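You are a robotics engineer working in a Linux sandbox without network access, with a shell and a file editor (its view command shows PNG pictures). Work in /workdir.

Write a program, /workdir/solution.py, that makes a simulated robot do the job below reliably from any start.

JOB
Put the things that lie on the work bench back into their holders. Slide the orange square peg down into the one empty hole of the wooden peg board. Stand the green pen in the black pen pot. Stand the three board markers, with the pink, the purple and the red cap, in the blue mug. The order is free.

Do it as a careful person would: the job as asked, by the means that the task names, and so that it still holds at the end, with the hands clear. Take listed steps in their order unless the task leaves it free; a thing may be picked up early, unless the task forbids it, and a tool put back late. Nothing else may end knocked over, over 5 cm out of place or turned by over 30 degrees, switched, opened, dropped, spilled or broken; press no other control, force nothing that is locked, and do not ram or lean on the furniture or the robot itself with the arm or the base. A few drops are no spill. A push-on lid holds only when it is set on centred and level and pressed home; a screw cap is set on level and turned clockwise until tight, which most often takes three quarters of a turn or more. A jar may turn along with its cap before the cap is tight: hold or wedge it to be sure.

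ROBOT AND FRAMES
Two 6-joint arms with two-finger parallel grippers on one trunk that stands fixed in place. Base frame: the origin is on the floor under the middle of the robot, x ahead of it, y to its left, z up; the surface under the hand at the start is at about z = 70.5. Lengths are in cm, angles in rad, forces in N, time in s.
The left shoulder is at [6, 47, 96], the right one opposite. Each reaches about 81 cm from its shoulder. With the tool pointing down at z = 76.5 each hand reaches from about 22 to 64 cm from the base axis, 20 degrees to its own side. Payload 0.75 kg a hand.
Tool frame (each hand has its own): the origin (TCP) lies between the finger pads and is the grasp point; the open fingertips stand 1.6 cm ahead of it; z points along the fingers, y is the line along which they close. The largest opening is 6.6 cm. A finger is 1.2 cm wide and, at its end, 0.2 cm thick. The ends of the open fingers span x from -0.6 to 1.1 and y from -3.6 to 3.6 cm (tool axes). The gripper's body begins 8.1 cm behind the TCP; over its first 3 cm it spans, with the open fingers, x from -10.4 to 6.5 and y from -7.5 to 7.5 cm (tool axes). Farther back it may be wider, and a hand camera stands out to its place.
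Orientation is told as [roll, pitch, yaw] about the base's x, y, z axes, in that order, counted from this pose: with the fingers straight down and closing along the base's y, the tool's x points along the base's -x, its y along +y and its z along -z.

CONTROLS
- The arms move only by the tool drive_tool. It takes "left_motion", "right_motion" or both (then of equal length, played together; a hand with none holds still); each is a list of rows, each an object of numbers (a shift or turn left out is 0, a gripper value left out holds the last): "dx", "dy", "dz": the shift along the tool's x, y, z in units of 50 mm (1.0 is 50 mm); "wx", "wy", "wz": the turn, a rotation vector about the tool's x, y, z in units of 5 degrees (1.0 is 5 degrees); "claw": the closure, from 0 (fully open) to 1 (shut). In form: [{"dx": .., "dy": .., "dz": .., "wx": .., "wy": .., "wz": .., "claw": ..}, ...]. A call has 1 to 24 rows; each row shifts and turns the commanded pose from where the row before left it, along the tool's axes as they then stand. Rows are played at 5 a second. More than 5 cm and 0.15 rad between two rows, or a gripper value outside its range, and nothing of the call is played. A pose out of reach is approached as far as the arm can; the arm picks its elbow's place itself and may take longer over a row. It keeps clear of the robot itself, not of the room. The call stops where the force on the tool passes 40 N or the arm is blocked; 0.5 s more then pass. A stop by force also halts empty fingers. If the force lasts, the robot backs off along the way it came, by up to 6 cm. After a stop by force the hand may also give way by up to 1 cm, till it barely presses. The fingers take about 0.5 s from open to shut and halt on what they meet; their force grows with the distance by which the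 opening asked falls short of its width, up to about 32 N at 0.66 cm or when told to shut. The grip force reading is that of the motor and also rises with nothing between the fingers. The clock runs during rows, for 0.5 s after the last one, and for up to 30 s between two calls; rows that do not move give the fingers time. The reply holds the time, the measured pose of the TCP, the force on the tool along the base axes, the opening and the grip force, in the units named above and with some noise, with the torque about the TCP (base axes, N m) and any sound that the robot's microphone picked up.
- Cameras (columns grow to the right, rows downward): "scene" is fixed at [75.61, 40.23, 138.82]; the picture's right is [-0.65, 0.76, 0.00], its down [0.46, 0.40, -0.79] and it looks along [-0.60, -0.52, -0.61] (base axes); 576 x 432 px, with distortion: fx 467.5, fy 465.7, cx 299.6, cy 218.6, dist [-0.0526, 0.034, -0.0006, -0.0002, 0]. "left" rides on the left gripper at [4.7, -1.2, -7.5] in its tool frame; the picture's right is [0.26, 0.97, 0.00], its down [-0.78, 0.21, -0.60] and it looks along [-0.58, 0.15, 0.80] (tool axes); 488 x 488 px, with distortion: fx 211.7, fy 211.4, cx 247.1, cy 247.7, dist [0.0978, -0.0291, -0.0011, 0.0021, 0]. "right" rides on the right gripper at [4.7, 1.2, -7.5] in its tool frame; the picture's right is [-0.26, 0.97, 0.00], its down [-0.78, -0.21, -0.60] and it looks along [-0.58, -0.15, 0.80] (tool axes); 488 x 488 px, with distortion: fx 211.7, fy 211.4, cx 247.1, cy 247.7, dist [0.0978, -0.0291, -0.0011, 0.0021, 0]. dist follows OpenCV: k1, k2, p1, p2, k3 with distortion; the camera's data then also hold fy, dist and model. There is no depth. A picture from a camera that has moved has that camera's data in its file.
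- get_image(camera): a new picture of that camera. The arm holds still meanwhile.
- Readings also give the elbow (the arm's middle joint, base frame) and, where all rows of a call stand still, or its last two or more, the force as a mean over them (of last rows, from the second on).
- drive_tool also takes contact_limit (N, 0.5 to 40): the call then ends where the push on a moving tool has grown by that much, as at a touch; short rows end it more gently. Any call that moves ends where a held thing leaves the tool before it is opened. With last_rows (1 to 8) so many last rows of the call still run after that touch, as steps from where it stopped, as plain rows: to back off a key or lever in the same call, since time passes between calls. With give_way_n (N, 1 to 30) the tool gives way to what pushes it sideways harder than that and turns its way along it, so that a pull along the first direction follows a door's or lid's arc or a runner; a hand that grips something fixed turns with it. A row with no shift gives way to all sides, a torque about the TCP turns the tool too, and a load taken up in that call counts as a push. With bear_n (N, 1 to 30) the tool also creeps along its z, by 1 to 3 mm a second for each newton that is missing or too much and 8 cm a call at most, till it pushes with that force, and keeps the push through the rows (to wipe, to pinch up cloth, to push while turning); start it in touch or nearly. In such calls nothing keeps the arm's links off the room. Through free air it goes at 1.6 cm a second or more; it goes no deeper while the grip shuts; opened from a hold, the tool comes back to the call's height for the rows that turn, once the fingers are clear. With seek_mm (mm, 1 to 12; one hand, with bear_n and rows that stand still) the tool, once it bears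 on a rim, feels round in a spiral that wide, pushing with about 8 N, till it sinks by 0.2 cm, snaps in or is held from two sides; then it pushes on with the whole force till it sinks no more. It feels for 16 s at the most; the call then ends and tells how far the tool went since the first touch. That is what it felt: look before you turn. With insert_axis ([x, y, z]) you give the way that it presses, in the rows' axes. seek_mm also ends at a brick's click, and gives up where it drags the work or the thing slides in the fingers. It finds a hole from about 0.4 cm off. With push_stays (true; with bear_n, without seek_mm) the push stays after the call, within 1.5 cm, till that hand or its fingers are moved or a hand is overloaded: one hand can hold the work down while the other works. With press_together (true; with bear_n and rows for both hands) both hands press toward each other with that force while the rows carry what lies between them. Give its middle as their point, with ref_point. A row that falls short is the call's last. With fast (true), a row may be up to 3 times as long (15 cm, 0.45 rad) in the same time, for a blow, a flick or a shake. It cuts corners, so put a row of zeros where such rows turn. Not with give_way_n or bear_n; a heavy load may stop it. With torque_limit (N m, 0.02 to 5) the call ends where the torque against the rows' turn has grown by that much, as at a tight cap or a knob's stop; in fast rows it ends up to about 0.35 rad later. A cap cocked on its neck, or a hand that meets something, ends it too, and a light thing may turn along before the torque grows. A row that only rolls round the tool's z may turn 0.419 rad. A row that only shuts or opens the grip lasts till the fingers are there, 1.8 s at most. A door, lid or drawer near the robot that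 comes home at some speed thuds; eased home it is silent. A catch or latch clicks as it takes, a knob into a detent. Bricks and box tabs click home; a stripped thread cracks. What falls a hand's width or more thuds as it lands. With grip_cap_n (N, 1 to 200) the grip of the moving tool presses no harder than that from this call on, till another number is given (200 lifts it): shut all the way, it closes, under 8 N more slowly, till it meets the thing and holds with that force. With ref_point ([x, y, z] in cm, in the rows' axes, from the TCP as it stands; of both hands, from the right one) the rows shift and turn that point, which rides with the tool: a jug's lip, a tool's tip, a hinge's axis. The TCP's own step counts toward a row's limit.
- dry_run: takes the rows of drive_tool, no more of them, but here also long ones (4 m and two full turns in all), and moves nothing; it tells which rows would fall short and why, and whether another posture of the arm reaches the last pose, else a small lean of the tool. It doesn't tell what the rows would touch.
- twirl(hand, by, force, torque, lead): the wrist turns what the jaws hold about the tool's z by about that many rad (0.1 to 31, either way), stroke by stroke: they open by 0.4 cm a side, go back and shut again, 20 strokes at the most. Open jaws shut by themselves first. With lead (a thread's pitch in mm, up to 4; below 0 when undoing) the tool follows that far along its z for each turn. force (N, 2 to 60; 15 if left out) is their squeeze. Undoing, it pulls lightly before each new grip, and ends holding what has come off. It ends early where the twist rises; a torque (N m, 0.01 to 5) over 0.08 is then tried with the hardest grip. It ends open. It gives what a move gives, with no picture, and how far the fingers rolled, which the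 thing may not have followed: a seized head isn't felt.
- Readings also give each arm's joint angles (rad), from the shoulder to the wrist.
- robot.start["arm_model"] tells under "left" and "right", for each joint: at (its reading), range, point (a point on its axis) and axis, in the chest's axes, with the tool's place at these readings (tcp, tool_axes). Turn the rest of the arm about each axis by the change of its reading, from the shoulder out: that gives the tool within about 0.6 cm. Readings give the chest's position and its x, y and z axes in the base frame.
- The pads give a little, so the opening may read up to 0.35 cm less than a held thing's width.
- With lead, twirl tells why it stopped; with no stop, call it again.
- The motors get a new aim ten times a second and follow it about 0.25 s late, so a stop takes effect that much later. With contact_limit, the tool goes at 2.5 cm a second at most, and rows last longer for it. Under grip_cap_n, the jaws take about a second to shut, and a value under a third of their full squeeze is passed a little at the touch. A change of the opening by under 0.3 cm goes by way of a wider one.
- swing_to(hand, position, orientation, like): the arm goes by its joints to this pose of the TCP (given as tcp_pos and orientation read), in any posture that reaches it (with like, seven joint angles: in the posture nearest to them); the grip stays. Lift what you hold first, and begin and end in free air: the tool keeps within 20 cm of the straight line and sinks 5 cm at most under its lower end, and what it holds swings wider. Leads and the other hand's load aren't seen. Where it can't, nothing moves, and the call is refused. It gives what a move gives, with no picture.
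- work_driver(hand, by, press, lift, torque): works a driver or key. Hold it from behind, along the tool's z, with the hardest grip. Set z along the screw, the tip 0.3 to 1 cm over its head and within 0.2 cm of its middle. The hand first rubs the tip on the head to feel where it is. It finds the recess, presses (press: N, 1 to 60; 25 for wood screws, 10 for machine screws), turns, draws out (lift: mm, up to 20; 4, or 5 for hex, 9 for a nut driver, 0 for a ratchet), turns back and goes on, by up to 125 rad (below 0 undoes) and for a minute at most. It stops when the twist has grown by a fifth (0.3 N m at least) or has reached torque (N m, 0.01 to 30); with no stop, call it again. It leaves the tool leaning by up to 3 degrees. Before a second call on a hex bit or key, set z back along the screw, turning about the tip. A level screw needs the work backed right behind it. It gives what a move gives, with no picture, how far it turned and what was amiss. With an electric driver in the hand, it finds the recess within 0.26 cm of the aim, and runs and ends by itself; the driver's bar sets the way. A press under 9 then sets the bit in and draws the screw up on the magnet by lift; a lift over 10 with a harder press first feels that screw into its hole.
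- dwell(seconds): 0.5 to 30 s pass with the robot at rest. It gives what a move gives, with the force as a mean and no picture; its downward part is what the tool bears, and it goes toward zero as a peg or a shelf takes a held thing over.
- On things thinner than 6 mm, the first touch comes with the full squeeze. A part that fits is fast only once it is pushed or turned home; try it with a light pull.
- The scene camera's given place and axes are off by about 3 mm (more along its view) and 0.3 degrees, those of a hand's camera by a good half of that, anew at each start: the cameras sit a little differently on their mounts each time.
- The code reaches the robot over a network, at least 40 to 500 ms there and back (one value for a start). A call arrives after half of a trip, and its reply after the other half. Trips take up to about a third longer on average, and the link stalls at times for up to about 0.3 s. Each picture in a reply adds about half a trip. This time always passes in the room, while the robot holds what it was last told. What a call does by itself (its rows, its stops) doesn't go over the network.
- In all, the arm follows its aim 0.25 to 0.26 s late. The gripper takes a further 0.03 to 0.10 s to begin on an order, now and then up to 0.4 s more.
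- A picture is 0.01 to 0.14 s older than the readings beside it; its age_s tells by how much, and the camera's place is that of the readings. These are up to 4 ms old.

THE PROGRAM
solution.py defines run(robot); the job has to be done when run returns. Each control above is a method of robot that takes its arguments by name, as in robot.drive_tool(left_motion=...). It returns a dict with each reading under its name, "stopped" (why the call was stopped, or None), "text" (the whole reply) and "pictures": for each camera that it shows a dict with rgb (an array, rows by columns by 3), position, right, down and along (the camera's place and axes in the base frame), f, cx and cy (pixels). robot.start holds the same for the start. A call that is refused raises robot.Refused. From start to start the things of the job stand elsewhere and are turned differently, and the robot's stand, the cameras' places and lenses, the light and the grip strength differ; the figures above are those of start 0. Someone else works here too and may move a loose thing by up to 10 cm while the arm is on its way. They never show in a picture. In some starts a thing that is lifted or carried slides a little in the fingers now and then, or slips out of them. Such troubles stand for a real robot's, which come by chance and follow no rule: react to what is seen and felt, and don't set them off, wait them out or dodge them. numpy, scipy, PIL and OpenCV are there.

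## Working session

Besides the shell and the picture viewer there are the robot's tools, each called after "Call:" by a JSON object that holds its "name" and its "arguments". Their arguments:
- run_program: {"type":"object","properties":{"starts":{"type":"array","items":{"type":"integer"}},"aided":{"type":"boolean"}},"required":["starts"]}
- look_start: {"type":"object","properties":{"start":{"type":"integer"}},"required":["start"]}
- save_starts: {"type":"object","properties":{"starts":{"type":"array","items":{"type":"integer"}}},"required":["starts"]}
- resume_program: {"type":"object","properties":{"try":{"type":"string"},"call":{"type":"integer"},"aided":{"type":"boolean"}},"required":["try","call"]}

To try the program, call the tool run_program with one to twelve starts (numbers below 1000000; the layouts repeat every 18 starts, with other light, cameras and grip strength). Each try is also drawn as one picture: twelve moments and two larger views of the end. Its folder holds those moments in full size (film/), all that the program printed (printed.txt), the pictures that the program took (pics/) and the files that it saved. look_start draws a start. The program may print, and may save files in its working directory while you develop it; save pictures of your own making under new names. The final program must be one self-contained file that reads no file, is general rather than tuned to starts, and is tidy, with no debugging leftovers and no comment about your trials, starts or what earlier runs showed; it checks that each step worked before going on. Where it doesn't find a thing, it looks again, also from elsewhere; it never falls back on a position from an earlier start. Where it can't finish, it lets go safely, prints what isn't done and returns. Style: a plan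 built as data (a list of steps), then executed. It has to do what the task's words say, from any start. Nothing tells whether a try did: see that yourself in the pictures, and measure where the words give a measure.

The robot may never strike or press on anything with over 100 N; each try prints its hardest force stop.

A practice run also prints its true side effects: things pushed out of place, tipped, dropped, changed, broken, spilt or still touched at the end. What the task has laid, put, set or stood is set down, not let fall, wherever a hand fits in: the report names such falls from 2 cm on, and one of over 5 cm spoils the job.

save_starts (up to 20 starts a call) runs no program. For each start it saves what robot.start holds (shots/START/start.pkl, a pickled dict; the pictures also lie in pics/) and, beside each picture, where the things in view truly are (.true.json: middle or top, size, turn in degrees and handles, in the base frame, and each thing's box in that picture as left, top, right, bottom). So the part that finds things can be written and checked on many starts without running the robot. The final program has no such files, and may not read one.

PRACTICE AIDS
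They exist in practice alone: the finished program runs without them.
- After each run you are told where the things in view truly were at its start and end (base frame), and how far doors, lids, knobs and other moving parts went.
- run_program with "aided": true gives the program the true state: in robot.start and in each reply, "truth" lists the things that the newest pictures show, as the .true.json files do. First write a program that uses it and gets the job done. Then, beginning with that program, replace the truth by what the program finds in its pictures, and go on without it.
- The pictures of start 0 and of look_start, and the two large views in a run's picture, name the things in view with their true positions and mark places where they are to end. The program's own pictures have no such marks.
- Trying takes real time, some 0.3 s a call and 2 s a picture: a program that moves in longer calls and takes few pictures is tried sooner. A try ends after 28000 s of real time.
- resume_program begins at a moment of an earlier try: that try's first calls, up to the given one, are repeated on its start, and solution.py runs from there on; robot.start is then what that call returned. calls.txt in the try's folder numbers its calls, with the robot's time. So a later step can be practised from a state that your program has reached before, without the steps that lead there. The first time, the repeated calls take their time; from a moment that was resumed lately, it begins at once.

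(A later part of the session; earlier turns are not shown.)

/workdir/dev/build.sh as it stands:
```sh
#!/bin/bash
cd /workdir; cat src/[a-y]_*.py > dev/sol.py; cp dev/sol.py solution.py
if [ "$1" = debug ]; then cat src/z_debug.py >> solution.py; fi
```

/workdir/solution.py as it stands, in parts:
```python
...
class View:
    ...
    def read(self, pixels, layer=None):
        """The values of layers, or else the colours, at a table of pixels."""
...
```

```bash
cd /workdir && cat src/f_planner.py src/z_debug.py
```

```text
# ---------------------------------------------------------------- planning

QUARTERS = np.arange(4) * np.pi / 2
TIP_CLEARANCE = 0.12
CAMERA = np.array([4.7, 0, -7.5])


@dataclass
class Seats:
    """Poses in which a thing may be left, their costs, and from how high it comes down to them."""
    poses: np.ndarray
    costs: np.ndarray
    rise: float


@dataclass
class Reach:
    """How a hand takes or leaves a thing."""
    arm: Arm
    pose: np.ndarray    # the tool's
    grip: np.ndarray    # the tool's pose in the thing's axes
    opening: float
    rise: float
    cost: float

    def raised(self, height):
        return shifted(self.pose, height * EZ)


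def grips_of(model, choices):
    """Grips across the rod, at several angles to it and with the camera on either side."""
    leans = (25, 35, 45, 55, 65, 90) if model.square else (56, 64, 72, 80, 90, 100)
    for (end, distance, cost), lean, flip in product(choices, np.radians(leans), (1, -1)):
        along = np.cos(lean) * end * EZ + np.sin(lean) * EX
        across = flip * end * EY
        middle = end * (distance - model.length / 2) * EZ
        grip = frame(np.c_[np.cross(across, along), across, along], middle - 0.8 * along)
        # The camera should have the holder in sight: past a peg, and from above over a cup.
        blind = ramp(abs(carry(grip, CAMERA)[0]), 5, 1.5) if model.square else 0.7 * (flip < 0)
        yield grip, cost + 1.5 * blind


def upright(model, feet):
    """Poses of a rod that stands in these frames on either of its ends."""
    ways = frame(about(EY, np.array([0, np.pi])), model.length / 2 * EZ)
    return (feet[:, None] @ ways).reshape(-1, 4, 4)


def lowest(poses, solids):
    return carry(poses, np.vstack([solid.points for solid in solids]))[..., 2].min(-1)


def hand_gap(tools, solids, spheres):
    local = carry(inverse(tools), spheres[:, :3])
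    return np.min([(solid.gap(local) - spheres[:, 3]).min(-1) for solid in solids], 0)


def crowding(gap):
    return np.inf if gap < 0.2 else 3 * ramp(gap, 1.6, 0.2) ** 2


class Planner:
    """Chooses grips, places and ways that the arms can reach without touching anything."""

    def __init__(self, sight):
        self.sight, self.arms, self.things = sight, sight.arms, sight.things
        self.failures = []      # poses of the tool at which something went wrong

    def obstacles(self, *without):
        return np.vstack([PLATFORM] + [thing.spheres() for thing in self.things
                                       if thing.pose is not None and thing not in without])

    def clearance(self, arm, joints, opening, spheres):
        """For each row of joint angles, the room left around the arm."""
        elbows, tools = arm.links(joints)
        spheres = spheres[norm(spheres[:, None, :3] - tools[::3, :3, 3]).min(1) < 36]
        spheres = np.vstack([spheres, PLATFORM[0]])
        as_read = forward(arm.side, joints)[1]
        points = carry(tools, np.vstack([part.points for part in fingers(opening) + arm.body]))
        return np.min([
            hand_gap(tools, fingers(opening), spheres),
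            hand_gap(tools, arm.body, spheres) - 0.4,
            hand_gap(as_read, arm.body, PLATFORM[np.abs(PLATFORM[:, 1] - as_read[0, 1, 3]) < 30]) + 0.1,
            segment_gap(spheres, elbows, carry(tools, -TOOL * EZ)) - 4.2,
            lowest(tools, arm.body) - BENCH - 2.3,
            np.maximum(points[..., 0] - PLATFORM_EDGE, points[..., 2] - PLATFORM_TOP).min(-1)], 0)

    def choose(self, arm, tools, costs, grips, opening, rise, spheres, bound):
        """The cheapest of the tool's poses to which the arm can come straight down, or None."""
        heights = np.r_[0, 1.5, np.linspace(3, rise, 4)][:, None] * EZ
        costs = costs + np.maximum(strain(arm.solve(tools)),
                                   strain(arm.solve(shifted(tools, rise * EZ))))
        for failed in self.failures:
            costs = costs + 1.5 * (apart(tools, failed) < 1.5)
        best = None
        for index in np.argsort(costs)[:40]:
            if costs[index] >= bound:
                break
            joints = arm.solve(shifted(tools[index], heights))
            if np.isinf(strain(joints)).any() or np.abs(np.diff(joints, axis=0)).max() > 1:
                continue
            cost = costs[index] + crowding(self.clearance(arm, joints, opening, spheres).min())
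            if cost < bound:
                best, bound = Reach(arm, tools[index], grips[index], opening, rise, cost), cost
        return best

    def take(self, arm, thing, grip, pose=None, near=None):
        """The best way to take the thing with about this grip, or None."""
        model, pose = thing.model, thing.pose if pose is None else pose
        rolls = QUARTERS if model.square else np.array([0, 0.17, -0.17])
        if not model.square and abs(pose[2, 2]) > 0.3:
            rolls = np.arange(24) * np.pi / 12
        rise = 6.0 + (thing.holder.model.height if thing.holder else 0)
        rolled, opening = pose @ frame(about(EZ, rolls)), 2 * model.radius + 1.4
        tools = rolled @ grip
        short = BENCH + TIP_CLEARANCE - lowest(tools, fingers(opening))
        back = np.maximum(short, 0) / np.maximum(-tools[:, 2, 2], 0.01)
        grips = grip @ frame(None, -back[:, None] * EZ)
        costs = np.where(back < 0.7, 6 * back ** 2, np.inf)
        if near is not None:
            costs = np.where(apart(tools, near) < 6, costs, np.inf)
        return self.choose(arm, rolled @ grips, costs, grips, opening, rise,
                           self.obstacles(thing), np.inf)

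    def leave(self, arm, thing, grip, seats, bound=np.inf, near=None):
        """The best way to leave a thing that is held with this grip on one of the seats, or None."""
        opening = 2 * thing.model.radius + 1.2
        tools = seats.poses @ grip
        lift = np.maximum(BENCH + TIP_CLEARANCE - lowest(tools, fingers(opening)), 0)
        usable = (lift < 1.5) & (tools[:, 2, 3] > seats.poses[:, 2, 3] - 1)
        if not usable.any():
            return None
        tools, costs = shifted(tools, lift[:, None] * EZ)[usable], (seats.costs + lift)[usable]
        if near is not None:
            costs = costs + 0.15 * np.minimum(apart(tools, near), 8)
        return self.choose(arm, tools, costs, [grip] * len(tools), opening, seats.rise,
                           self.obstacles(thing), bound)

    def transfer(self, thing, seats, choices, bound=np.inf):
        """The best way to take the thing such that the same hand can leave it on a seat."""
        takes = []
        for arm, (grip, cost) in product(self.arms, grips_of(thing.model, choices)):
            take = self.take(arm, thing, grip)
            if take:
                takes.append((take.cost + cost, take))
        best = None
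        for cost, take in sorted(takes, key=lambda pair: pair[0]):
            leave = cost < bound and self.leave(take.arm, thing, take.grip, seats, bound - cost)
            if leave:
                best, bound = take, cost + leave.cost
        return best

    def seats_in(self, holder, thing):
        if isinstance(holder.model, Board):
            board = holder.model
            feet = holder.pose @ frame(about(EZ, QUARTERS), (0, board.empty, board.floor + 0.1))
            return Seats(upright(thing.model, feet), np.zeros(8), 8.5)
        return self.seats_in_cup(holder, thing)

    def seats_in_cup(self, holder, thing):
        """Leaning toward the rim, each way along the line with most room beside the others."""
        cup, rod = holder.model, thing.model
        play = cup.inner - rod.radius
        others = np.vstack([np.zeros((0, 4))] + [other.spheres() for other in self.things
                                                  if other.holder is holder and other is not thing])
        spots = np.vstack([0 * EZ, 0.3 * play * circle(6), 0.7 * play * circle(12)])
        feet, costs = [], []
        for outward in circle(12):
            axes = unit((play - 0.55) * outward + (cup.height - cup.floor) * EZ - spots)
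            starts = holder.pose[:3, 3] + spots + (cup.floor + 0.45) * EZ
            gaps = np.min([segment_gap(others, starts + up * EZ, starts + up * EZ + rod.length * axes)
                           for up in range(0, 15, 2)], 0) - rod.radius
            leans = np.arccos(axes[:, 2])
            cost = 2 * np.maximum(0.8 - gaps, 0) ** 2 + 0.25 * norm(spots - 0.35 * play * outward)
            best = np.argmin(cost)
            tilt = about(unit(np.cross(EZ, axes[best])), leans[best])
            for higher, turn in product((0, 1.1), about(EZ, np.arange(24) * np.pi / 12)):
                feet.append(frame(tilt @ turn, starts[best] + higher * EZ))
                costs.append(cost[best] + 3 * higher)
        rise = (rod.length if len(others) else cup.height - cup.floor) + 1.5
        return Seats(upright(rod, np.array(feet)), np.repeat(costs, 2), rise)

    def seats_on_bench(self, thing):
        """Free places on the bench, in all the ways in which the thing can rest there."""
        model, spheres = thing.model, self.obstacles(thing)
        ways = [about(EZ, yaw) @ stance[:3, :3] @ about(EY, flip)
                for stance in model.stances for yaw in np.arange(12) * np.pi / 6
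                for flip in ((0, np.pi) if stance[2, 2] > 0.5 else (0,))]
        poses = []
        for way, place in product(ways, corners(np.arange(28, 50, 4), np.arange(-24, 25, 4), [0])):
            height = model.length / 2 if abs(way[2, 2]) > 0.5 else model.radius
            poses.append(frame(way, place + (BENCH + height + 0.08) * EZ))
        poses = np.array(poses)
        ends = model.ends(poses)
        gaps = segment_gap(spheres * [1, 1, 0, 1], *np.moveaxis(ends * [1, 1, 1e-3], 1, 0)) - model.radius
        bare = np.array([self.sight.grain.is_bare(np.linspace(*pair, 12)) for pair in ends])
        costs = ramp(gaps, 4, 1.5) + 4 * (1 - bare)
        return Seats(poses[gaps > 1.5], costs[gaps > 1.5], 6.0)

    def seats_on_the_way(self, thing, holder):
        """Places on the bench from which a hand can bring the thing into its holder."""
        seats, goal = self.seats_on_bench(thing), self.seats_in(holder, thing)
        onward, ways = [], []
        for arm, (grip, cost) in product(self.arms, grips_of(thing.model, thing.model.grips)):
            leave = self.leave(arm, thing, grip, goal)
            if leave:
                ways.append((arm, grip, cost + leave.cost))
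                onward.append(cost + leave.cost + strain(arm.solve(seats.poses @ grip)))
        costs = np.full(len(seats.costs), np.inf)
        if ways:
            guesses = seats.costs + np.array(onward)
            for index in np.argsort(guesses.min(0))[:200]:
                for arm, grip, cost in (ways[i] for i in np.argsort(guesses[:, index])[:3]):
                    take = self.take(arm, thing, grip, seats.poses[index])
                    if take:
                        costs[index] = seats.costs[index] + cost + take.cost
                        break
        usable = np.isfinite(costs)
        return Seats(seats.poses[usable], costs[usable], seats.rise)

    def overlook(self, arm, place, turn):
        """Joint angles at which the hand's camera looks down at the place from nearby, or None."""
        heading, tilt, roll = corners(np.arange(12) * np.pi / 6, [0, 0.3, 0.6, 0.9],
                                      np.arange(8) * np.pi / 4).T
        cameras = about(EZ, heading) @ about(EY, np.pi - tilt) @ about(EZ, roll)
        eyes = np.r_[place[:2], BENCH + 5] - 27 * cameras[:, :, 2]
        joints = arm.solve(frame(cameras, eyes) @ inverse(arm.mount))
        costs = strain(joints) + 2 * tilt * (1 - np.cos(heading - turn)) + np.abs(tilt - 0.3 - turn / 4)
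        spheres = self.obstacles(arm.load)
        for index in np.argsort(costs)[:20]:
            if (costs[index] < 4 and arm.links(joints[index])[1][2, 3] > BENCH + 19
                    and self.clearance(arm, joints[[index]], arm.opening, spheres)[0] > 3):
                return joints[index]
        return None

    def route(self, arm, goal):
        """Joint angles that lead to the goal, with the arm lifted no more than is needed."""
        spheres = self.obstacles(arm.load)
        best, shortfall = None, 1.0
        for lifts in sorted(product((0, 0.08, 0.18, 0.32, 0.5), repeat=2), key=sum):
            up, down = np.outer(lifts, np.eye(6)[1])
            stations = [arm.joints, arm.joints - up, goal - down, goal]
            path = [arm.joints]
            for start, end in zip(stations, stations[1:]):
                effort = np.abs(end - start) @ [60, 60, 45, 12, 25, 0] / 3.2
                count = int(max(effort, np.abs(end - start).max() / 0.085) + 2.9)
                path.extend(start + eased(count)[:, None] * (end - start) if (end != start).any() else [])
            path = np.array(path)
            tools = arm.links(path)[1]
            gaps = self.clearance(arm, path, arm.opening, spheres)
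            low = lowest(tools, fingers(arm.opening))
            if arm.load:
                ends = arm.load.model.ends(tools @ inverse(arm.grip))
                radius = 1.3 * arm.load.model.radius
                gaps = np.minimum(gaps, segment_gap(spheres, ends[:, 0], ends[:, 1]) - radius)
                low = np.minimum(low, ends[..., 2].min(1) - radius)
            gaps = np.minimum(gaps, low - BENCH - 2)
            gone = np.r_[0, np.cumsum(apart(tools[1:], tools[:-1]))]
            needed = np.minimum(gaps[0] + 0.15 * gone, gaps[-1] + 0.15 * (gone[-1] - gone))
            lack = (np.minimum(needed - 0.3, 3.0) - gaps).max()
            if lack < shortfall:
                best, shortfall = path[1:], lack
            if lack <= 0:
                break
        if best is None:
            raise NoWay(f"no clear way for the {arm.hand} arm")
        return best




# ================================================================ DEBUG ONLY
import pickle as _pk, time as _tm, traceback as _tb, builtins as _bi
np.set_printoptions(precision=2, suppress=True, linewidth=200)
_LOG, _LINES, _ST = [], [], {"t": 0.0, "calls": 0, "truth": None, "pics": []}
def dbg(*a): _LINES.append("[%3d %5.1f] " % (_ST["calls"], _ST["t"]) + " ".join(str(x) for x in a))
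def print(*a):
    dbg("PRINT", *a)
    if not str(a[0]).startswith("done"): _bi.print("[%d]" % _ST["calls"], *a)
_ti = Trouble.__init__
def _tinit(s, *a): _ti(s, *a); dbg("RAISE", *a)
Trouble.__init__ = _tinit
class _Spy:
    def __init__(s, r): s.r, s.start, s.Refused = r, r.start, r.Refused
    def __getattr__(s, n):
        def f(**k):
            out = getattr(s.r, n)(**k); _ST["calls"] += 1; _ST["t"] = out.get("t", _ST["t"])
            if out.get("truth"): _ST["truth"] = out["truth"]
            if out.get("stopped") or "short" in out["text"] or "sound" in out["text"] or "heard" in out["text"]:
                dbg("REPLY", n, [l for l in out["text"].split("\n") if not l.startswith(("left_", "right_", "chest", "t:"))])
            return out
        return f
def _wrap(cls, name, after=None, before=None):
    f = getattr(cls, name)
    def g(self, *a, **k):
        b = before(self, *a, **k) if before else None
        r = f(self, *a, **k)
        if after: after(self, r, b, *a, **k)
        return r
    setattr(cls, name, g)
def _state(s):
    return dict(things={t.name: (None if t.pose is None else t.pose.copy(), t.holder and t.holder.name, t.fresh, getattr(t.model, "empty", None)) for t in s.things},
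                arms=[dict(joints=a.joints.copy(), opening=a.opening, load=a.load and a.load.name, grip=a.grip, offsets=a.offsets.copy(), base=a.base.copy(), mount=a.mount, mount_error=a.mount_error, lag=a.lag.copy()) for a in s.arms])
def _vd(v): return dict(rgb=cv2.imencode(".png", v.rgb.astype(np.uint8))[1], pose=v.pose, focal=v.focal, centre=v.centre, dist=v.dist, slack=v.slack, hue=v.wood_hue)
def _upd(s, r, b, views):
    a = _state(s); _LOG.append(dict(call=_ST["calls"], before=b[0], after=a, views=[_vd(v) for v in views], truth=_ST["truth"]))
    out = []
    for t in s.things:
        p0 = b[0]["things"][t.name][0]
        if t.pose is None: out.append(t.name + " LOST")
        elif not t.fresh: out.append(t.name + " unseen")
        elif p0 is None: out.append("%s at %s" % (t.name, t.pose[:3, 3]))
        elif not any(x.load is t for x in s.arms) and norm(t.pose[:3, 3] - p0[:3, 3]) > 0.5: out.append("%s moved %s" % (t.name, t.pose[:3, 3] - p0[:3, 3]))
    for x, y in zip(s.arms, b[0]["arms"]):
        if x.load:
            d = difference(inverse(x.grip), inverse(y["grip"])); out.append("HOLD %s d%s %s" % (x.load.name, d[:3], np.degrees(d[3:]).round(1)))
    dbg("look#%d %.1fs" % (len(_LOG) - 1, _tm.process_time() - b[1]), "; ".join(out))
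_wrap(Sight, "update", _upd, lambda s, v: (_state(s), _tm.process_time()))
def _cal(s, r, b, arm, joints, pose, weight):
    d = difference(s.onto_map(arm.camera(joints)), pose); dbg("  calib", arm.hand, len(s.samples[arm]), "s%.3f" % s.scale, "pred %.2f/%.2f" % (norm(b[:3]), np.degrees(norm(b[3:]))), "res %.2f/%.2f" % (norm(d[:3]), np.degrees(norm(d[3:]))))
_wrap(Calibration, "add", _cal, lambda s, arm, joints, pose, weight: difference(s.onto_map(arm.camera(joints)), pose))
_wrap(GrainMap, "locate", lambda s, r, b, *a: r is None and dbg("  calib none"))
def _desc(r):
    end = -np.sign(r.grip[2, 3])
    return "%s end%+d d%.1f a%.0f f%+.0f cost%.1f at%s q%s" % (r.arm.hand, end, r.grip[2, 3], np.degrees(np.arccos(r.grip[2, 2] * end)), r.grip[1, 1] * end, r.cost, r.pose[:3, 3], r.arm.solve(r.pose))
_wrap(Job, "take", lambda s, r, b, t, reach, seats: dbg("took width", reach.arm.opening), lambda s, t, reach, seats: dbg("TAKE", t.name, _desc(reach)))
_wrap(Job, "aim_at", lambda s, r, b, *a, **k: dbg("aim", _desc(r)))
_wrap(Job, "let_go", None, lambda s, arm, o: dbg("LET GO foot", carry(arm.pose, foot_in_tool(arm)), "width", arm.opening))
_wrap(Arm, "nudge", lambda s, r, b, p, g, free=True: dbg("    nudge mm", (b * 10).round(1), "->", ((carry(s.pose, p) - g) * 10).round(1)), lambda s, p, g, free=True: carry(s.pose, p) - g)
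_wrap(Arm, "open_to", lambda s, r, b, o, rows=3: o == 0 and dbg("shut to", s.opening))
_run = run
def run(robot):
    try: _run(_Spy(robot))
    except Exception: _bi.print(_tb.format_exc()[-1500:])
    finally:
        _bi.print("cpu %.0f" % _tm.process_time())
        open("log.txt", "w").write("\n".join(_LINES) + "\n"); _pk.dump(_LOG, open("log.pkl", "wb"))
```

```bash
cd /workdir && dev/build.sh debug && python -c "import ast;ast.parse(open('solution.py').read())" && ls runs | tail -8 && cat dev/rs.sh
```

```text
012_start28
012_start29
016_start100
016_start135
016_start139
016_start153
016_start155
016_start25
#!/bin/bash
# compact replay of several runs
for r in "$@"; do echo $r; done | xargs -P2 -I{} sh -c 'python replay.py {} > r_{}.txt'
python - "$@" <<'PY'
import sys,re
for r in sys.argv[1:]:
    print('==',r);rows=[l.rstrip().split(' | ') for l in open('r_%s.txt'%r)];cols={}
    for i,row in enumerate(rows):
        for c in row:
            m=re.search(r'([a-z]+)([HS]?)(\??) (-?[\d.]+)(\*?) e(\S+)$',c);n,t,q,s,st,e=m.groups()
            if (t or q or float(e)>1.1 or float(s)<0.8) and float(s)!=0: cols.setdefault(n,[]).append('%d%s%s:%s/%s'%(i,t,q,s[2:] if s[0]=='0' else '99',e) if not(n=='peg' and t=='S' and not q) else '')
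    print(' cpu %.0f'%sum(float(row[0].split()[2][:-1]) for row in rows))
    for n,v in cols.items(): print(' ',n,' '.join(x for x in v if x))
PY
```

Call:
{"name": "run_program", "arguments": {"starts": [135,153,136,104], "aided": true}}

```text
start 135: the program ran to its end; ended at 540 s after 218 calls; force stops 0; side effects: none; picture: runs/017_start135/film.png
truly, at the start (base frame, cm): square peg middle [41.5, -1.6, 74.2], turned 111.0 degrees; left peg hole top [52.0, -3.5, 71.3], turned -90.0 degrees; pen middle [25.3, 26.9, 71.0], turned 135.0 degrees; pen pot middle [43.0, 11.6, 75.4], turned -151.0 degrees; board marker middle [31.9, -20.1, 71.4], turned -90.0 degrees; mug middle [34.0, -32.7, 75.2], turned 170.0 degrees; board marker middle [29.6, -4.1, 71.4], turned -90.0 degrees; board marker middle [38.6, -6.1, 71.4], turned -90.0 degrees; marker cap middle [37.8, -20.1, 71.4], turned -90.0 degrees; marker cap middle [35.5, -4.1, 71.4], turned -90.0 degrees; kitchen scale tare button middle [46.4, 26.5, 72.4], slid to -0.0 (shut 0.0, open 0.2); square peg middle [52.0, -14.5, 75.0], turned -90.0 degrees; marker cap middle [44.5, -6.1, 71.4], turned -90.0 degrees; square peg middle [52.0, -9.0, 75.0], turned -90.0 degrees; peg board middle [52.0, -9.0, 72.2], turned -90.0 degrees; kitchen scale middle [55.0, 32.0, 71.4], turned -90.0 degrees
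truly, at the end (base frame, cm): square peg middle [51.9, -3.4, 75.0], turned 0.0 degrees; left peg hole top [52.0, -3.5, 71.3], turned -90.0 degrees; pen middle [44.3, 9.2, 77.9], turned 113.0 degrees; pen pot middle [43.0, 11.6, 75.4], turned -151.0 degrees; board marker middle [36.5, -35.4, 79.2], turned 28.0 degrees; mug middle [34.0, -32.7, 75.2], turned 170.0 degrees; board marker middle [37.7, -34.2, 78.9], turned 48.0 degrees; board marker middle [34.7, -35.2, 79.0], turned 18.0 degrees; marker cap middle [36.7, -32.2, 73.5], turned 48.0 degrees; marker cap middle [36.1, -34.0, 73.5], turned 28.0 degrees; kitchen scale tare button middle [46.4, 26.5, 72.4], slid to -0.0 (shut 0.0, open 0.2)
truly, parts that move: kitchen scale tare button slides from 0 (shut) to 2 (open) mm: -0 at the start, -0 to -0 on the way, -0 at the end
[181] trouble: the left arm stopped: stopped in row 10 (left hand): the held thing left the tool; the commanded pose is now the measured one
cpu 88

start 153: the program ran to its end; ended at 871 s after 303 calls; force stops 2, the hardest at 40 N; side effects: none; picture: runs/017_start153/film.png
truly, at the start (base frame, cm): square peg middle [41.5, -1.6, 74.2], turned 111.0 degrees; left peg hole top [52.0, -3.5, 71.3], turned -90.0 degrees; pen middle [25.3, 26.9, 71.0], turned 135.0 degrees; pen pot middle [43.0, 11.6, 75.4], turned -150.0 degrees; board marker middle [31.9, -20.1, 71.4], turned -90.0 degrees; mug middle [34.0, -32.7, 75.2], turned 170.0 degrees; board marker middle [29.6, -4.1, 71.4], turned -90.0 degrees; board marker middle [38.6, -6.1, 71.4], turned -90.0 degrees; square peg middle [52.0, -14.5, 75.0], turned -90.0 degrees; marker cap middle [37.8, -20.1, 71.4], turned -90.0 degrees; square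 peg middle [52.0, -9.0, 75.0], turned -90.0 degrees; kitchen scale tare button middle [46.4, 26.5, 72.4], slid to -0.0 (shut 0.0, open 0.2); marker cap middle [35.5, -4.1, 71.4], turned -90.0 degrees; peg board middle [52.0, -9.0, 72.2], turned -90.0 degrees; marker cap middle [44.5, -6.1, 71.4], turned -90.0 degrees; knobbly ball middle [69.7, -34.6, 74.2]
truly, at the end (base frame, cm): pen middle [41.9, 9.4, 77.8], turned 64.0 degrees; pen pot middle [43.0, 11.6, 75.4], turned -151.0 degrees; board marker middle [37.0, -34.2, 78.5], turned 31.0 degrees; mug middle [34.0, -32.7, 75.2], turned 170.0 degrees; board marker middle [38.0, -32.9, 78.7], turned 9.0 degrees; board marker middle [36.1, -35.6, 79.2], turned -175.0 degrees; wooden cube middle [49.6, -71.3, 73.0], turned -82.0 degrees; marker cap middle [34.6, -32.4, 73.5], turned 30.0 degrees; marker cap middle [36.1, -31.1, 73.5], turned 9.0 degrees; kitchen scale tare button middle [46.4, 26.5, 72.4], slid to -0.0 (shut 0.0, open 0.2); knobbly ball middle [62.7, -61.1, 73.6]
truly, parts that move: kitchen scale tare button slides from 0 (shut) to 2 (open) mm: -0 at the start, -0 to -0 on the way, -0 at the end
cpu 249

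start 136: the program ran to its end; ended at 498 s after 219 calls; force stops 0; side effects: none; picture: runs/017_start136/film.png
truly, at the start (base frame, cm): square peg middle [36.8, -10.2, 74.2], turned -139.0 degrees; left peg hole top [52.0, -3.5, 71.3], turned -90.0 degrees; pen middle [32.5, 29.0, 71.0], turned -128.0 degrees; pen pot middle [50.3, 7.3, 75.4], turned -69.0 degrees; board marker middle [31.9, -20.1, 71.4], turned -90.0 degrees; mug middle [40.9, -36.1, 75.2], turned -137.0 degrees; board marker middle [29.6, -4.1, 71.4], turned -90.0 degrees; board marker middle [38.6, -6.1, 71.4], turned -90.0 degrees; marker cap middle [35.5, -4.1, 71.4], turned -90.0 degrees; kitchen scale tare button middle [46.4, 26.5, 72.4], slid to -0.0 (shut 0.0, open 0.2); marker cap middle [44.5, -6.1, 71.4], turned -90.0 degrees; marker cap middle [37.8, -20.1, 71.4], turned -90.0 degrees; square peg middle [52.0, -9.0, 75.0], turned -90.0 degrees; square peg middle [52.0, -14.5, 75.0], turned -90.0 degrees; peg board middle [52.0, -9.0, 72.2], turned -90.0 degrees; kitchen scale middle [55.0, 32.0, 71.4], turned -90.0 degrees
truly, at the end (base frame, cm): square peg middle [51.9, -3.5, 75.0], turned 91.0 degrees; left peg hole top [52.0, -3.5, 71.3], turned -90.0 degrees; pen middle [51.8, 5.2, 77.9], turned 111.0 degrees; pen pot middle [50.3, 7.3, 75.4], turned -69.0 degrees; board marker middle [44.3, -36.3, 79.2], turned 28.0 degrees; mug middle [40.9, -36.1, 75.2], turned -137.0 degrees; board marker middle [42.4, -36.9, 78.7], turned 20.0 degrees; board marker middle [43.3, -33.4, 79.2], turned 31.0 degrees; kitchen scale tare button middle [46.4, 26.5, 72.4], slid to -0.0 (shut 0.0, open 0.2)
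truly, parts that move: kitchen scale tare button slides from 0 (shut) to 2 (open) mm: -0 at the start, -0 to -0 on the way, -0 at the end; dial turns from 0 (shut) to 355 (open) degrees: 0 at the start, 0 to 0 on the way, 0 at the end
[182] trouble: the fingers missed the green pen
cpu 88

start 104: the program ran to its end; ended at 588 s after 246 calls; force stops 0; side effects: none; picture: runs/017_start104/film.png
truly, at the start (base frame, cm): square peg middle [47.6, 1.1, 74.2], turned 137.0 degrees; left peg hole top [57.0, -3.5, 71.3], turned -90.0 degrees; pen middle [26.5, 16.0, 71.0], turned -103.0 degrees; pen pot middle [44.4, 8.8, 75.4], turned 91.0 degrees; board marker middle [36.9, -20.1, 71.4], turned -90.0 degrees; mug middle [55.8, -25.4, 75.2], turned 26.0 degrees; board marker middle [34.6, -4.1, 71.4], turned -90.0 degrees; board marker middle [43.6, -6.1, 71.4], turned -90.0 degrees; marker cap middle [40.5, -4.1, 71.4], turned -90.0 degrees; marker cap middle [49.5, -6.1, 71.4], turned -90.0 degrees; kitchen scale tare button middle [51.4, 26.5, 72.4], slid to -0.0 (shut 0.0, open 0.2); square peg middle [57.0, -9.0, 75.0], turned -90.0 degrees; marker cap middle [42.8, -20.1, 71.4], turned -90.0 degrees; peg board middle [57.0, -9.0, 72.2], turned -90.0 degrees; square peg middle [57.0, -14.5, 75.0], turned -90.0 degrees; kitchen scale middle [60.0, 32.0, 71.4], turned -90.0 degrees
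truly, at the end (base frame, cm): square peg middle [57.1, -3.5, 75.0], turned 91.0 degrees; left peg hole top [57.0, -3.5, 71.3], turned -90.0 degrees; pen middle [47.1, 8.9, 77.9], turned -167.0 degrees; pen pot middle [44.4, 8.8, 75.4], turned 91.0 degrees; board marker middle [56.4, -25.0, 79.2], turned 88.0 degrees; mug middle [55.8, -25.4, 75.2], turned 26.0 degrees; board marker middle [52.6, -25.2, 79.2], turned 151.0 degrees; board marker middle [56.0, -27.3, 78.8], turned 161.0 degrees
truly, parts that move: kitchen scale tare button slides from 0 (shut) to 2 (open) mm: -0 at the start, -0 to -0 on the way, -0 at the end
cpu 102
```

```bash
cd /workdir && grep -v "nudge\|calib" runs/017_start153/log.txt | cut -c1-220 | head -150
```

```text
[  3   3.9] look#0 3.9s peg board LOST; blue mug LOST; pen pot at [42.88 12.03 70.5 ]; orange peg at [41.2  -1.03 74.25]; green pen LOST; pink marker at [ 32.48 -19.72  71.37]; purple marker at [30.3  -3.62 71.37]; red m
[ 18  55.2] look#1 5.8s peg board at [51.81 -8.65 70.5 ]; blue mug LOST; green pen LOST
[ 29  97.6] look#2 10.2s peg board unseen; blue mug LOST; green pen LOST
[ 30  97.6] look#3 3.7s peg board unseen; blue mug LOST; green pen LOST; pink marker unseen
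[ 33 122.5] look#4 3.5s peg board unseen; blue mug LOST; green pen LOST; pink marker unseen
[ 38 140.7] look#5 3.2s blue mug LOST; green pen LOST
[ 38 140.7] TAKE orange peg right end-1 d2.2 a55 f-1 cost0.2 at[40.73 -1.38 76.46] q[ 1.03  0.8   1.74 -2.11  0.53  2.57]
[ 44 159.9] look#6 4.9s blue mug LOST; green pen LOST; pink marker unseen
[ 51 177.3] shut to 2.11
[ 52 180.1] took width 2.11
[ 52 180.1] aim right end-1 d2.2 a54 f-1 cost0.2 at[51.41 -3.11 77.31] q[ 0.95  1.02  1.19 -1.23  0.8   1.93]
[ 55 185.4] look#7 6.4s peg board unseen; blue mug LOST; green pen LOST; pink marker unseen; HOLD orange peg d[-0.26 -0.02 -0.2 ] [ 0.7 -0.5  0.9]
[ 56 185.4] look#8 3.4s peg board unseen; blue mug LOST; orange peg unseen; green pen LOST; pink marker unseen; HOLD orange peg d[0. 0. 0.] [0. 0. 0.]
[ 61 214.1] look#9 2.4s peg board unseen; blue mug LOST; orange peg unseen; green pen LOST; HOLD orange peg d[0. 0. 0.] [0. 0. 0.]
[ 66 231.0] look#10 3.8s blue mug LOST; green pen LOST; HOLD orange peg d[ 0.03 -0.04  0.02] [-0.1  0.1 -0.1]
[ 66 231.0] aim right end-1 d1.9 a54 f-1 cost0.3 at[51.16 -3.04 77.02] q[ 0.95  1.01  1.2  -1.24  0.78  1.92]
[ 71 247.8] look#11 4.6s blue mug LOST; green pen LOST; pink marker unseen; HOLD orange peg d[-0.02  0.05 -0.07] [ 0.2 -0.2  0. ]
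[ 71 247.8] aim right end-1 d1.8 a54 f-1 cost0.4 at[51.24 -3.04 76.97] q[ 0.95  1.01  1.21 -1.23  0.78  1.92]
[ 77 261.1] look#12 2.7s blue mug LOST; green pen LOST; pink marker unseen; HOLD orange peg d[-0.01  0.01  0.06] [-0.3  1.   0.1]
[ 77 261.1] aim right end-1 d1.9 a56 f-1 cost0.3 at[50.95 -3.01 77.01] q[ 0.97  1.03  1.2  -1.28  0.82  1.97]
[ 92 288.2] LET GO foot [51.71 -3.03 71.4 ] width 2.12
[ 97 295.4] look#13 6.3s peg board unseen; blue mug LOST; green pen LOST; pink marker unseen
[ 98 295.4] look#14 3.5s peg board unseen; blue mug LOST; orange peg unseen; green pen LOST; pink marker unseen
[103 323.8] look#15 3.5s peg board unseen; blue mug LOST; orange peg unseen; green pen LOST; pink marker unseen
[108 340.9] look#16 5.1s blue mug LOST; green pen LOST; purple marker unseen
[111 351.9] look#17 4.7s peg board unseen; blue mug at [ 35.53 -32.58  70.5 ]; green pen at [25.42 26.9  71.  ]
[111 351.9] TAKE pink marker right end+1 d-5.1 a90 f+1 cost0.1 at[ 27.27 -19.57  72.22] q[0.87 0.54 2.11 0.06 0.5  0.92]
[116 368.5] look#18 4.1s peg board unseen; blue mug unseen; green pen unseen; red marker unseen
[124 386.3] shut to 1.54
[125 388.9] took width 1.53
[125 388.9] aim right end+1 d-5.1 a90 f+1 cost0.0 at[ 36.36 -34.02  84.2 ] q[ 0.93  0.73  2.01 -1.07  1.62 -0.33]
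[129 399.6] look#19 2.2s peg board unseen; green pen unseen; HOLD pink marker d[ 0.08 -0.11  0.1 ] [0.  0.2 0.9]
[129 399.6] aim right end+1 d-5.1 a90 f+1 cost0.1 at[ 36.27 -34.04  84.14] q[ 0.93  0.73  2.01 -1.07  1.62 -0.34]
[137 414.3] look#20 4.0s peg board unseen; blue mug unseen; red marker unseen; HOLD pink marker d[ 0.06 -0.04 -0.03] [ 0.   1.2 -0. ]
[137 414.3] LET GO foot [ 35.99 -33.5   71.95] width 1.53
[142 426.3] look#21 3.2s peg board unseen; green pen unseen
[143 426.3] look#22 2.0s peg board unseen; blue mug unseen; green pen unseen; pink marker unseen
[147 445.0] look#23 1.5s peg board unseen; blue mug unseen; green pen unseen; pink marker unseen
[151 455.1] look#24 4.1s green pen unseen
[151 455.1] TAKE purple marker right end+1 d-5.1 a90 f+1 cost1.7 at[25.16 -3.53 72.22] q[1.12 0.79 1.54 0.06 0.82 1.19]
[156 473.0] look#25 3.0s blue mug unseen; pen pot unseen; green pen unseen
[163 488.8] shut to 1.5
[164 491.4] took width 1.5
[164 491.4] aim right end+1 d-5.1 a90 f+1 cost0.9 at[ 37.23 -30.98  84.16] q[ 0.96  0.79  1.87 -1.06  1.7  -0.44]
[168 502.0] look#26 4.3s peg board unseen; green pen unseen; HOLD purple marker d[ 0.08 -0.13  0.01] [0.  0.2 0.5]
[168 502.0] aim right end+1 d-5.0 a90 f+1 cost1.0 at[ 37.53 -31.16  83.95] q[ 0.94  0.76  1.88 -1.04  1.64 -0.55]
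[179 525.4] look#27 3.7s peg board unseen; green pen unseen; red marker unseen; HOLD purple marker d[-0.02  0.01  0.11] [-0.   0.8 -0.1]
[179 525.4] LET GO foot [ 35.64 -31.04  71.92] width 1.5
[184 538.4] look#28 4.1s peg board unseen; green pen unseen; pink marker moved [-0.73 -0.29  0.27]; purple marker moved [ 0.04 -1.77 -0.55]
[185 538.4] look#29 2.1s peg board unseen; blue mug unseen; green pen unseen; pink marker unseen; purple marker unseen
[189 558.5] look#30 1.6s peg board unseen; blue mug unseen; green pen unseen; pink marker unseen; purple marker unseen
[193 568.6] look#31 5.8s green pen unseen; pink marker moved [-0.09  2.2   0.04]
[193 568.6] TAKE red marker right end+1 d-5.3 a80 f+1 cost0.1 at[34.13 -5.64 72.3 ] q[ 1.    0.81  1.5  -0.16  0.76  1.19]
[198 589.2] look#32 2.0s blue mug unseen; green pen unseen
[207 606.8] shut to 1.52
[208 609.5] took width 1.51
[208 609.5] aim right end+1 d-5.2 a80 f+1 cost2.2 at[ 34.29 -35.67  84.12] q[-0.35  0.65  2.57  1.82  1.48  0.05]
[214 633.5] look#33 7.3s pink marker unseen; purple marker unseen; HOLD red marker d[-0.06  0.04  0.02] [ 0.  -0.4  0.3]
[214 633.5] aim right end+1 d-5.3 a80 f+1 cost2.1 at[ 34.12 -35.54  84.19] q[-0.35  0.65  2.58  1.82  1.49  0.04]
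[224 661.0] REPLY drive_tool ["right joints allow a turn about the tool's z of: [2.967, -2.967]", 'stops so far: 1, the hardest at 40 N', 'stopped in row 6 (right hand): the force on the tool passed its limit at 40 N (th
[224 661.0] RAISE the right arm stopped: stopped in row 6 (right hand): the force on the tool passed its limit at 40 N (the readings are from after the stop); the commanded pose is now the measured one
[224 661.0] aim right end+1 d-5.3 a80 f+1 cost2.0 at[ 34.12 -35.54  84.19] q[-0.35  0.65  2.58  1.82  1.49  0.04]
[229 668.6] look#34 6.3s green pen unseen; pink marker unseen; purple marker unseen; HOLD red marker d[-0.05 -0.03 -0.11] [ 0.1 -2.   0.6]
[229 668.6] aim right end+1 d-5.2 a82 f+1 cost2.6 at[ 34.1  -35.57  84.18] q[-0.35  0.69  2.57  1.82  1.53  0.  ]
[237 691.9] REPLY drive_tool ["right joints allow a turn about the tool's z of: [2.967, -2.967]", 'stops so far: 2, the hardest at 40 N', 'stopped in row 6 (right hand): the force on the tool passed its limit at 40 N (th
[237 691.9] RAISE the right arm stopped: stopped in row 6 (right hand): the force on the tool passed its limit at 40 N (the readings are from after the stop); the commanded pose is now the measured one
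[237 691.9] aim right end+1 d-5.2 a82 f+1 cost2.5 at[ 34.1  -35.57  84.18] q[-0.35  0.69  2.57  1.82  1.53  0.  ]
[242 699.3] look#35 7.4s green pen unseen; pink marker unseen; purple marker unseen; HOLD red marker d[-0.01 -0.01 -0.2 ] [ 0.  -2.1  0. ]
[242 699.3] aim right end+1 d-5.2 a84 f+1 cost3.9 at[ 35.29 -35.65  84.2 ] q[-0.33  0.66  2.54  1.83  1.5   0.07]
[252 724.0] look#36 9.1s green pen moved [-1.84  3.6   0.  ]; pink marker moved [ 1.36 -0.54 -0.15]; purple marker unseen; HOLD red marker d[ 0.06  0.02 -0.02] [-0.   1.1 -0.3]
[252 724.0] LET GO foot [ 34.92 -33.9   72.11] width 1.52
[257 742.2] look#37 6.9s green pen unseen; pink marker moved [-1.59 -0.69 -0.24]; purple marker unseen; red marker moved [ 1.06  1.55 -1.08]
[258 742.2] look#38 4.3s green pen unseen; pink marker moved [1.01 1.39 0.17]; purple marker unseen; red marker unseen
[261 763.0] look#39 1.6s peg board unseen; blue mug unseen; green pen unseen; pink marker unseen; purple marker unseen; red marker unseen
[265 771.5] look#40 2.9s peg board unseen; blue mug unseen; green pen moved [ 1.32 -3.56  0.  ]; pink marker unseen; purple marker unseen; red marker unseen
[265 771.5] TAKE green pen left end-1 d4.9 a90 f-1 cost1.5 at[28.66 23.67 72.22] q[0.81 0.5  2.2  0.03 0.4  0.03]
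[271 790.4] look#41 2.6s peg board unseen; blue mug unseen; pink marker unseen; purple marker unseen; red marker unseen
[281 810.8] shut to 1.09
[282 813.6] took width 1.09
[282 813.6] aim left end-1 d4.9 a89 f-1 cost0.0 at[41.93 10.45 83.69] q[ 0.41  0.84  1.67  1.62  1.29 -2.53]
[286 823.2] look#42 4.2s peg board unseen; blue mug unseen; pink marker unseen; purple marker unseen; red marker unseen; HOLD green pen d[0.   0.04 0.09] [0.  0.4 0.8]
[286 823.2] aim left end-1 d4.9 a89 f-1 cost0.1 at[41.74 10.6  83.71] q[ 0.41  0.83  1.68  1.63  1.29 -2.52]
[294 840.0] look#43 3.2s peg board unseen; blue mug unseen; pink marker unseen; purple marker unseen; red marker unseen; HOLD green pen d[-0.29  0.02 -0.1 ] [0.  2.1 0.4]
[294 840.0] LET GO foot [42.6  11.38 71.91] width 1.08
[299 851.5] look#44 5.9s peg board unseen; green pen moved [ 1.25  1.27 -1.03]; pink marker moved [-0.48 -0.85  0.08]; purple marker moved [0.04 1.22 0.32]; red marker moved [-0.73 -1.87  0.35]
[303 870.4] look#45 0.9s peg board unseen; blue mug unseen
[303 870.4] PRINT done: orange peg into the peg board
[303 870.4] PRINT done: pink marker into the blue mug
[303 870.4] PRINT done: purple marker into the blue mug
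[303 870.4] PRINT done: red marker into the blue mug
[303 870.4] PRINT done: green pen into the pen pot
```

View /workdir/runs/017_start153/film.png

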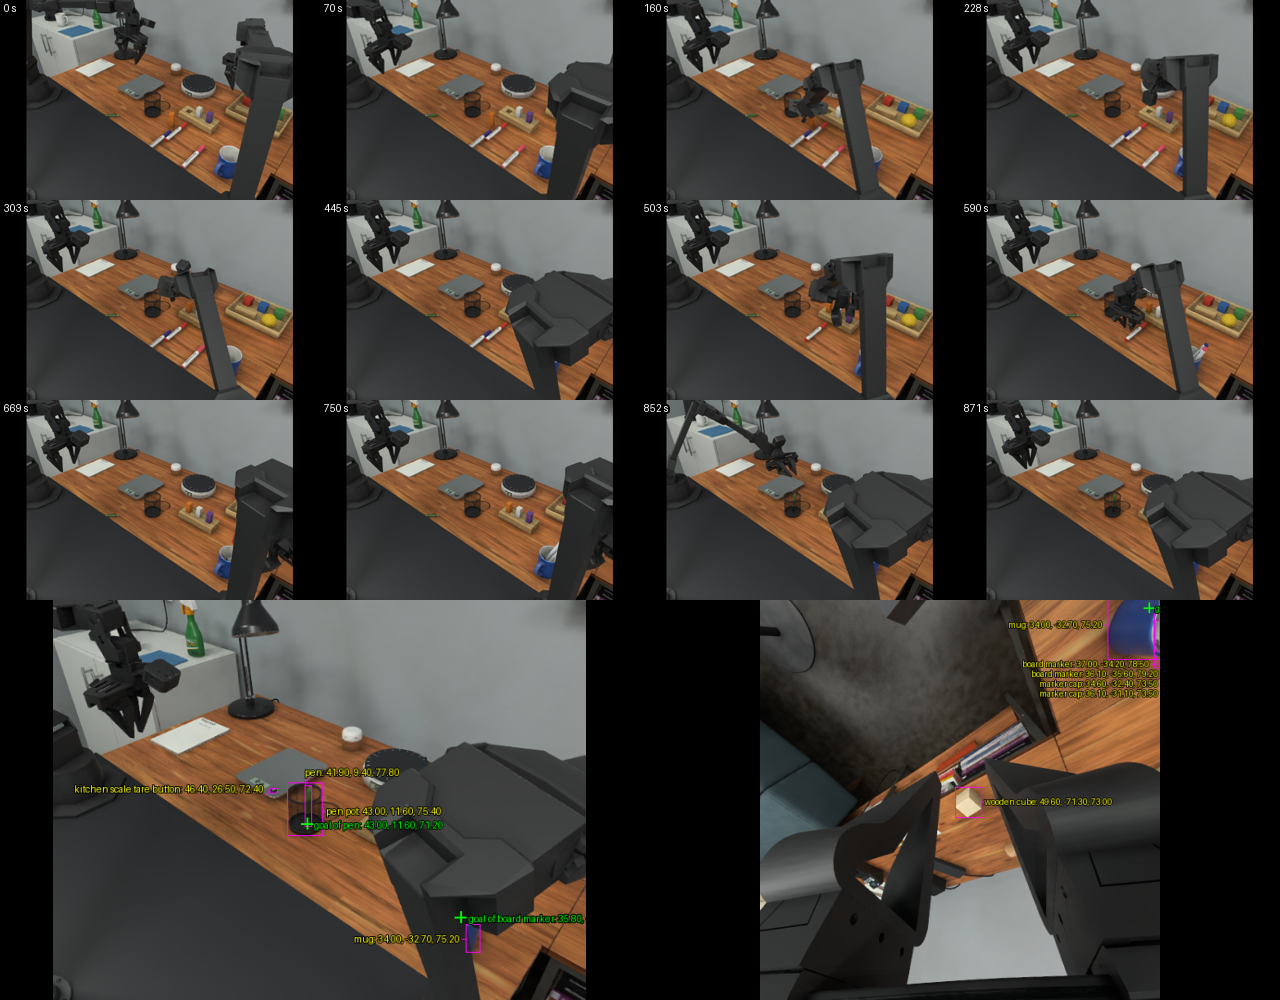

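```bash
cd /workdir && for s in 135 136 104; do echo == $s; grep -A12 "TAKE green" runs/017_start$s/log.txt | grep -v calib | cut -c1-200; done
```

```text
== 135
[165 412.0] TAKE green pen left end-1 d4.9 a90 f-1 cost1.3 at[29.8  21.35 72.22] q[0.81 0.49 2.18 0.04 0.43 0.06]
[172 435.8] look#24 1.0s green pen moved [-0.38  0.38  0.  ]
[174 442.4]     nudge mm [1.9 1.  1.1] -> [ 0.7 -0.7 -1.1]
[176 446.6]     nudge mm [ 1.2 -1.6  1.5] -> [-0.4  0.2 -0.1]
[177 448.6]     nudge mm [-0.4  0.2  8.4] -> [ 1.5 -2.1 -0.6]
[180 452.8] shut to 1.1
[181 455.6] REPLY drive_tool ["left joints allow a turn about the tool's z of: [2.967, -2.967]", 'stopped in row 10 (left hand): the held thing left the tool; the commanded pose is now the measured on
[181 455.6] RAISE the left arm stopped: stopped in row 10 (left hand): the held thing left the tool; the commanded pose is now the measured one
[181 455.6] PRINT trouble: the left arm stopped: stopped in row 10 (left hand): the held thing left the tool; the commanded pose is now the measured one
[182 455.6] look#25 0.8s green pen at [25.91 24.98 71.  ]
[182 455.6] TAKE green pen left end-1 d4.9 a90 f-1 cost1.4 at[29.39 21.54 72.22] q[0.81 0.48 2.21 0.04 0.42 0.07]
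[187 462.2] look#26 1.0s 
[190 471.3]     nudge mm [ 1.  -1.1 -0.1] -> [ 1.4 -1.   0. ]
[191 472.9]     nudge mm [ 1.4 -1.   0. ] -> [-0.9  0.8 -0.3]
[192 474.9]     nudge mm [-0.9  0.8  8.2] -> [ 1.1 -2.6  0.9]
[195 479.3] shut to 0.92
[196 482.3] took width 0.92
[196 482.3] aim left end-1 d5.2 a90 f-1 cost0.0 at[45.76  7.97 83.86] q[ 0.39  0.91  1.49  1.61  1.34 -2.26]
[200 493.0] look#27 1.9s HOLD green pen d[-0.15 -0.03  0.46] [ 0.  -2.  -0.2]
[200 493.0] aim left end-1 d5.1 a88 f-1 cost0.2 at[45.59  8.44 83.8 ] q[ 0.39  0.89  1.51  1.58  1.33 -2.25]
[202 499.8]     nudge mm [-2.   0.6 -6.3] -> [-1.8  0.6 -2.6]
== 136
[166 373.1] TAKE green pen left end-1 d4.9 a90 f+1 cost1.2 at[35.6  32.01 72.22] q[ 0.45  0.53  2.15 -0.01  0.49 -1.8 ]
[173 399.4] look#24 1.0s 
[176 407.9]     nudge mm [-0.6  0.9  8.1] -> [ 1.1 -0.7  2.4]
[177 409.3]     nudge mm [ 1.1 -0.7  2.4] -> [ 1.1 -0.7  2.4]
[178 410.7]     nudge mm [ 1.1 -0.7  2.4] -> [ 1.6 -0.9  2.4]
[181 414.0] shut to 0.0
[182 416.2] RAISE the fingers missed the green pen
[182 416.2] PRINT trouble: the fingers missed the green pen
[184 419.0] look#25 0.8s green pen moved [-5.2  4.4  0. ]
[184 419.0] TAKE green pen left end-1 d5.1 a80 f+1 cost1.9 at[30.48 37.1  72.3 ] q[ 0.24  0.45  2.36  0.38  0.45 -2.36]
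[188 425.6] look#26 0.9s 
[191 433.7]     nudge mm [-0.6 -1.   9.5] -> [ 0.6 -0.4  2.9]
[192 435.1]     nudge mm [ 0.6 -0.4  2.9] -> [ 0.7 -0.3  2.9]
[193 436.5]     nudge mm [ 0.7 -0.3  2.9] -> [ 0.8 -0.4  2.9]
[196 440.1] shut to 1.11
[197 442.9] took width 1.11
[197 442.9] aim left end-1 d5.2 a79 f+1 cost0.0 at[50.48  4.16 83.82] q[ 1.04  0.94  1.34 -1.69  1.06 -1.05]
[202 457.4] look#27 1.5s HOLD green pen d[ 0.07  0.2  -0.3 ] [-0.2 -3.  -0.3]
[202 457.4] aim left end-1 d5.0 a82 f+1 cost0.1 at[50.54  4.29 83.67] q[ 1.04  0.96  1.35 -1.75  1.1  -1.  ]
== 104
[209 495.1] TAKE green pen left end-1 d4.9 a90 f+1 cost1.2 at[28.38 21.17 72.22] q[ 0.87  0.53  2.13 -0.06  0.49 -0.98]
[217 525.2] look#28 1.0s 
[220 533.1]     nudge mm [ 1.5 -2.   0.5] -> [ 1.1 -1.1  0. ]
[221 534.5]     nudge mm [ 1.1 -1.1  0. ] -> [-0.1  0.3 -0.7]
[222 536.1]     nudge mm [-0.1  0.3  7.8] -> [ 0.4 -0.7  0.7]
[225 539.4] shut to 1.07
[226 542.2] took width 1.07
[226 542.2] aim left end-1 d4.8 a90 f+1 cost0.1 at[46.78  8.75 83.56] q[ 1.08  0.85  1.68 -1.93  1.16 -0.63]
[230 550.9] look#29 2.2s HOLD green pen d[ 0.12  0.07 -0.19] [-0.  -1.3  0.1]
[230 550.9] aim left end-1 d4.7 a92 f+1 cost0.8 at[46.58  8.8  83.42] q[ 1.08  0.86  1.68 -1.95  1.19 -0.61]
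```

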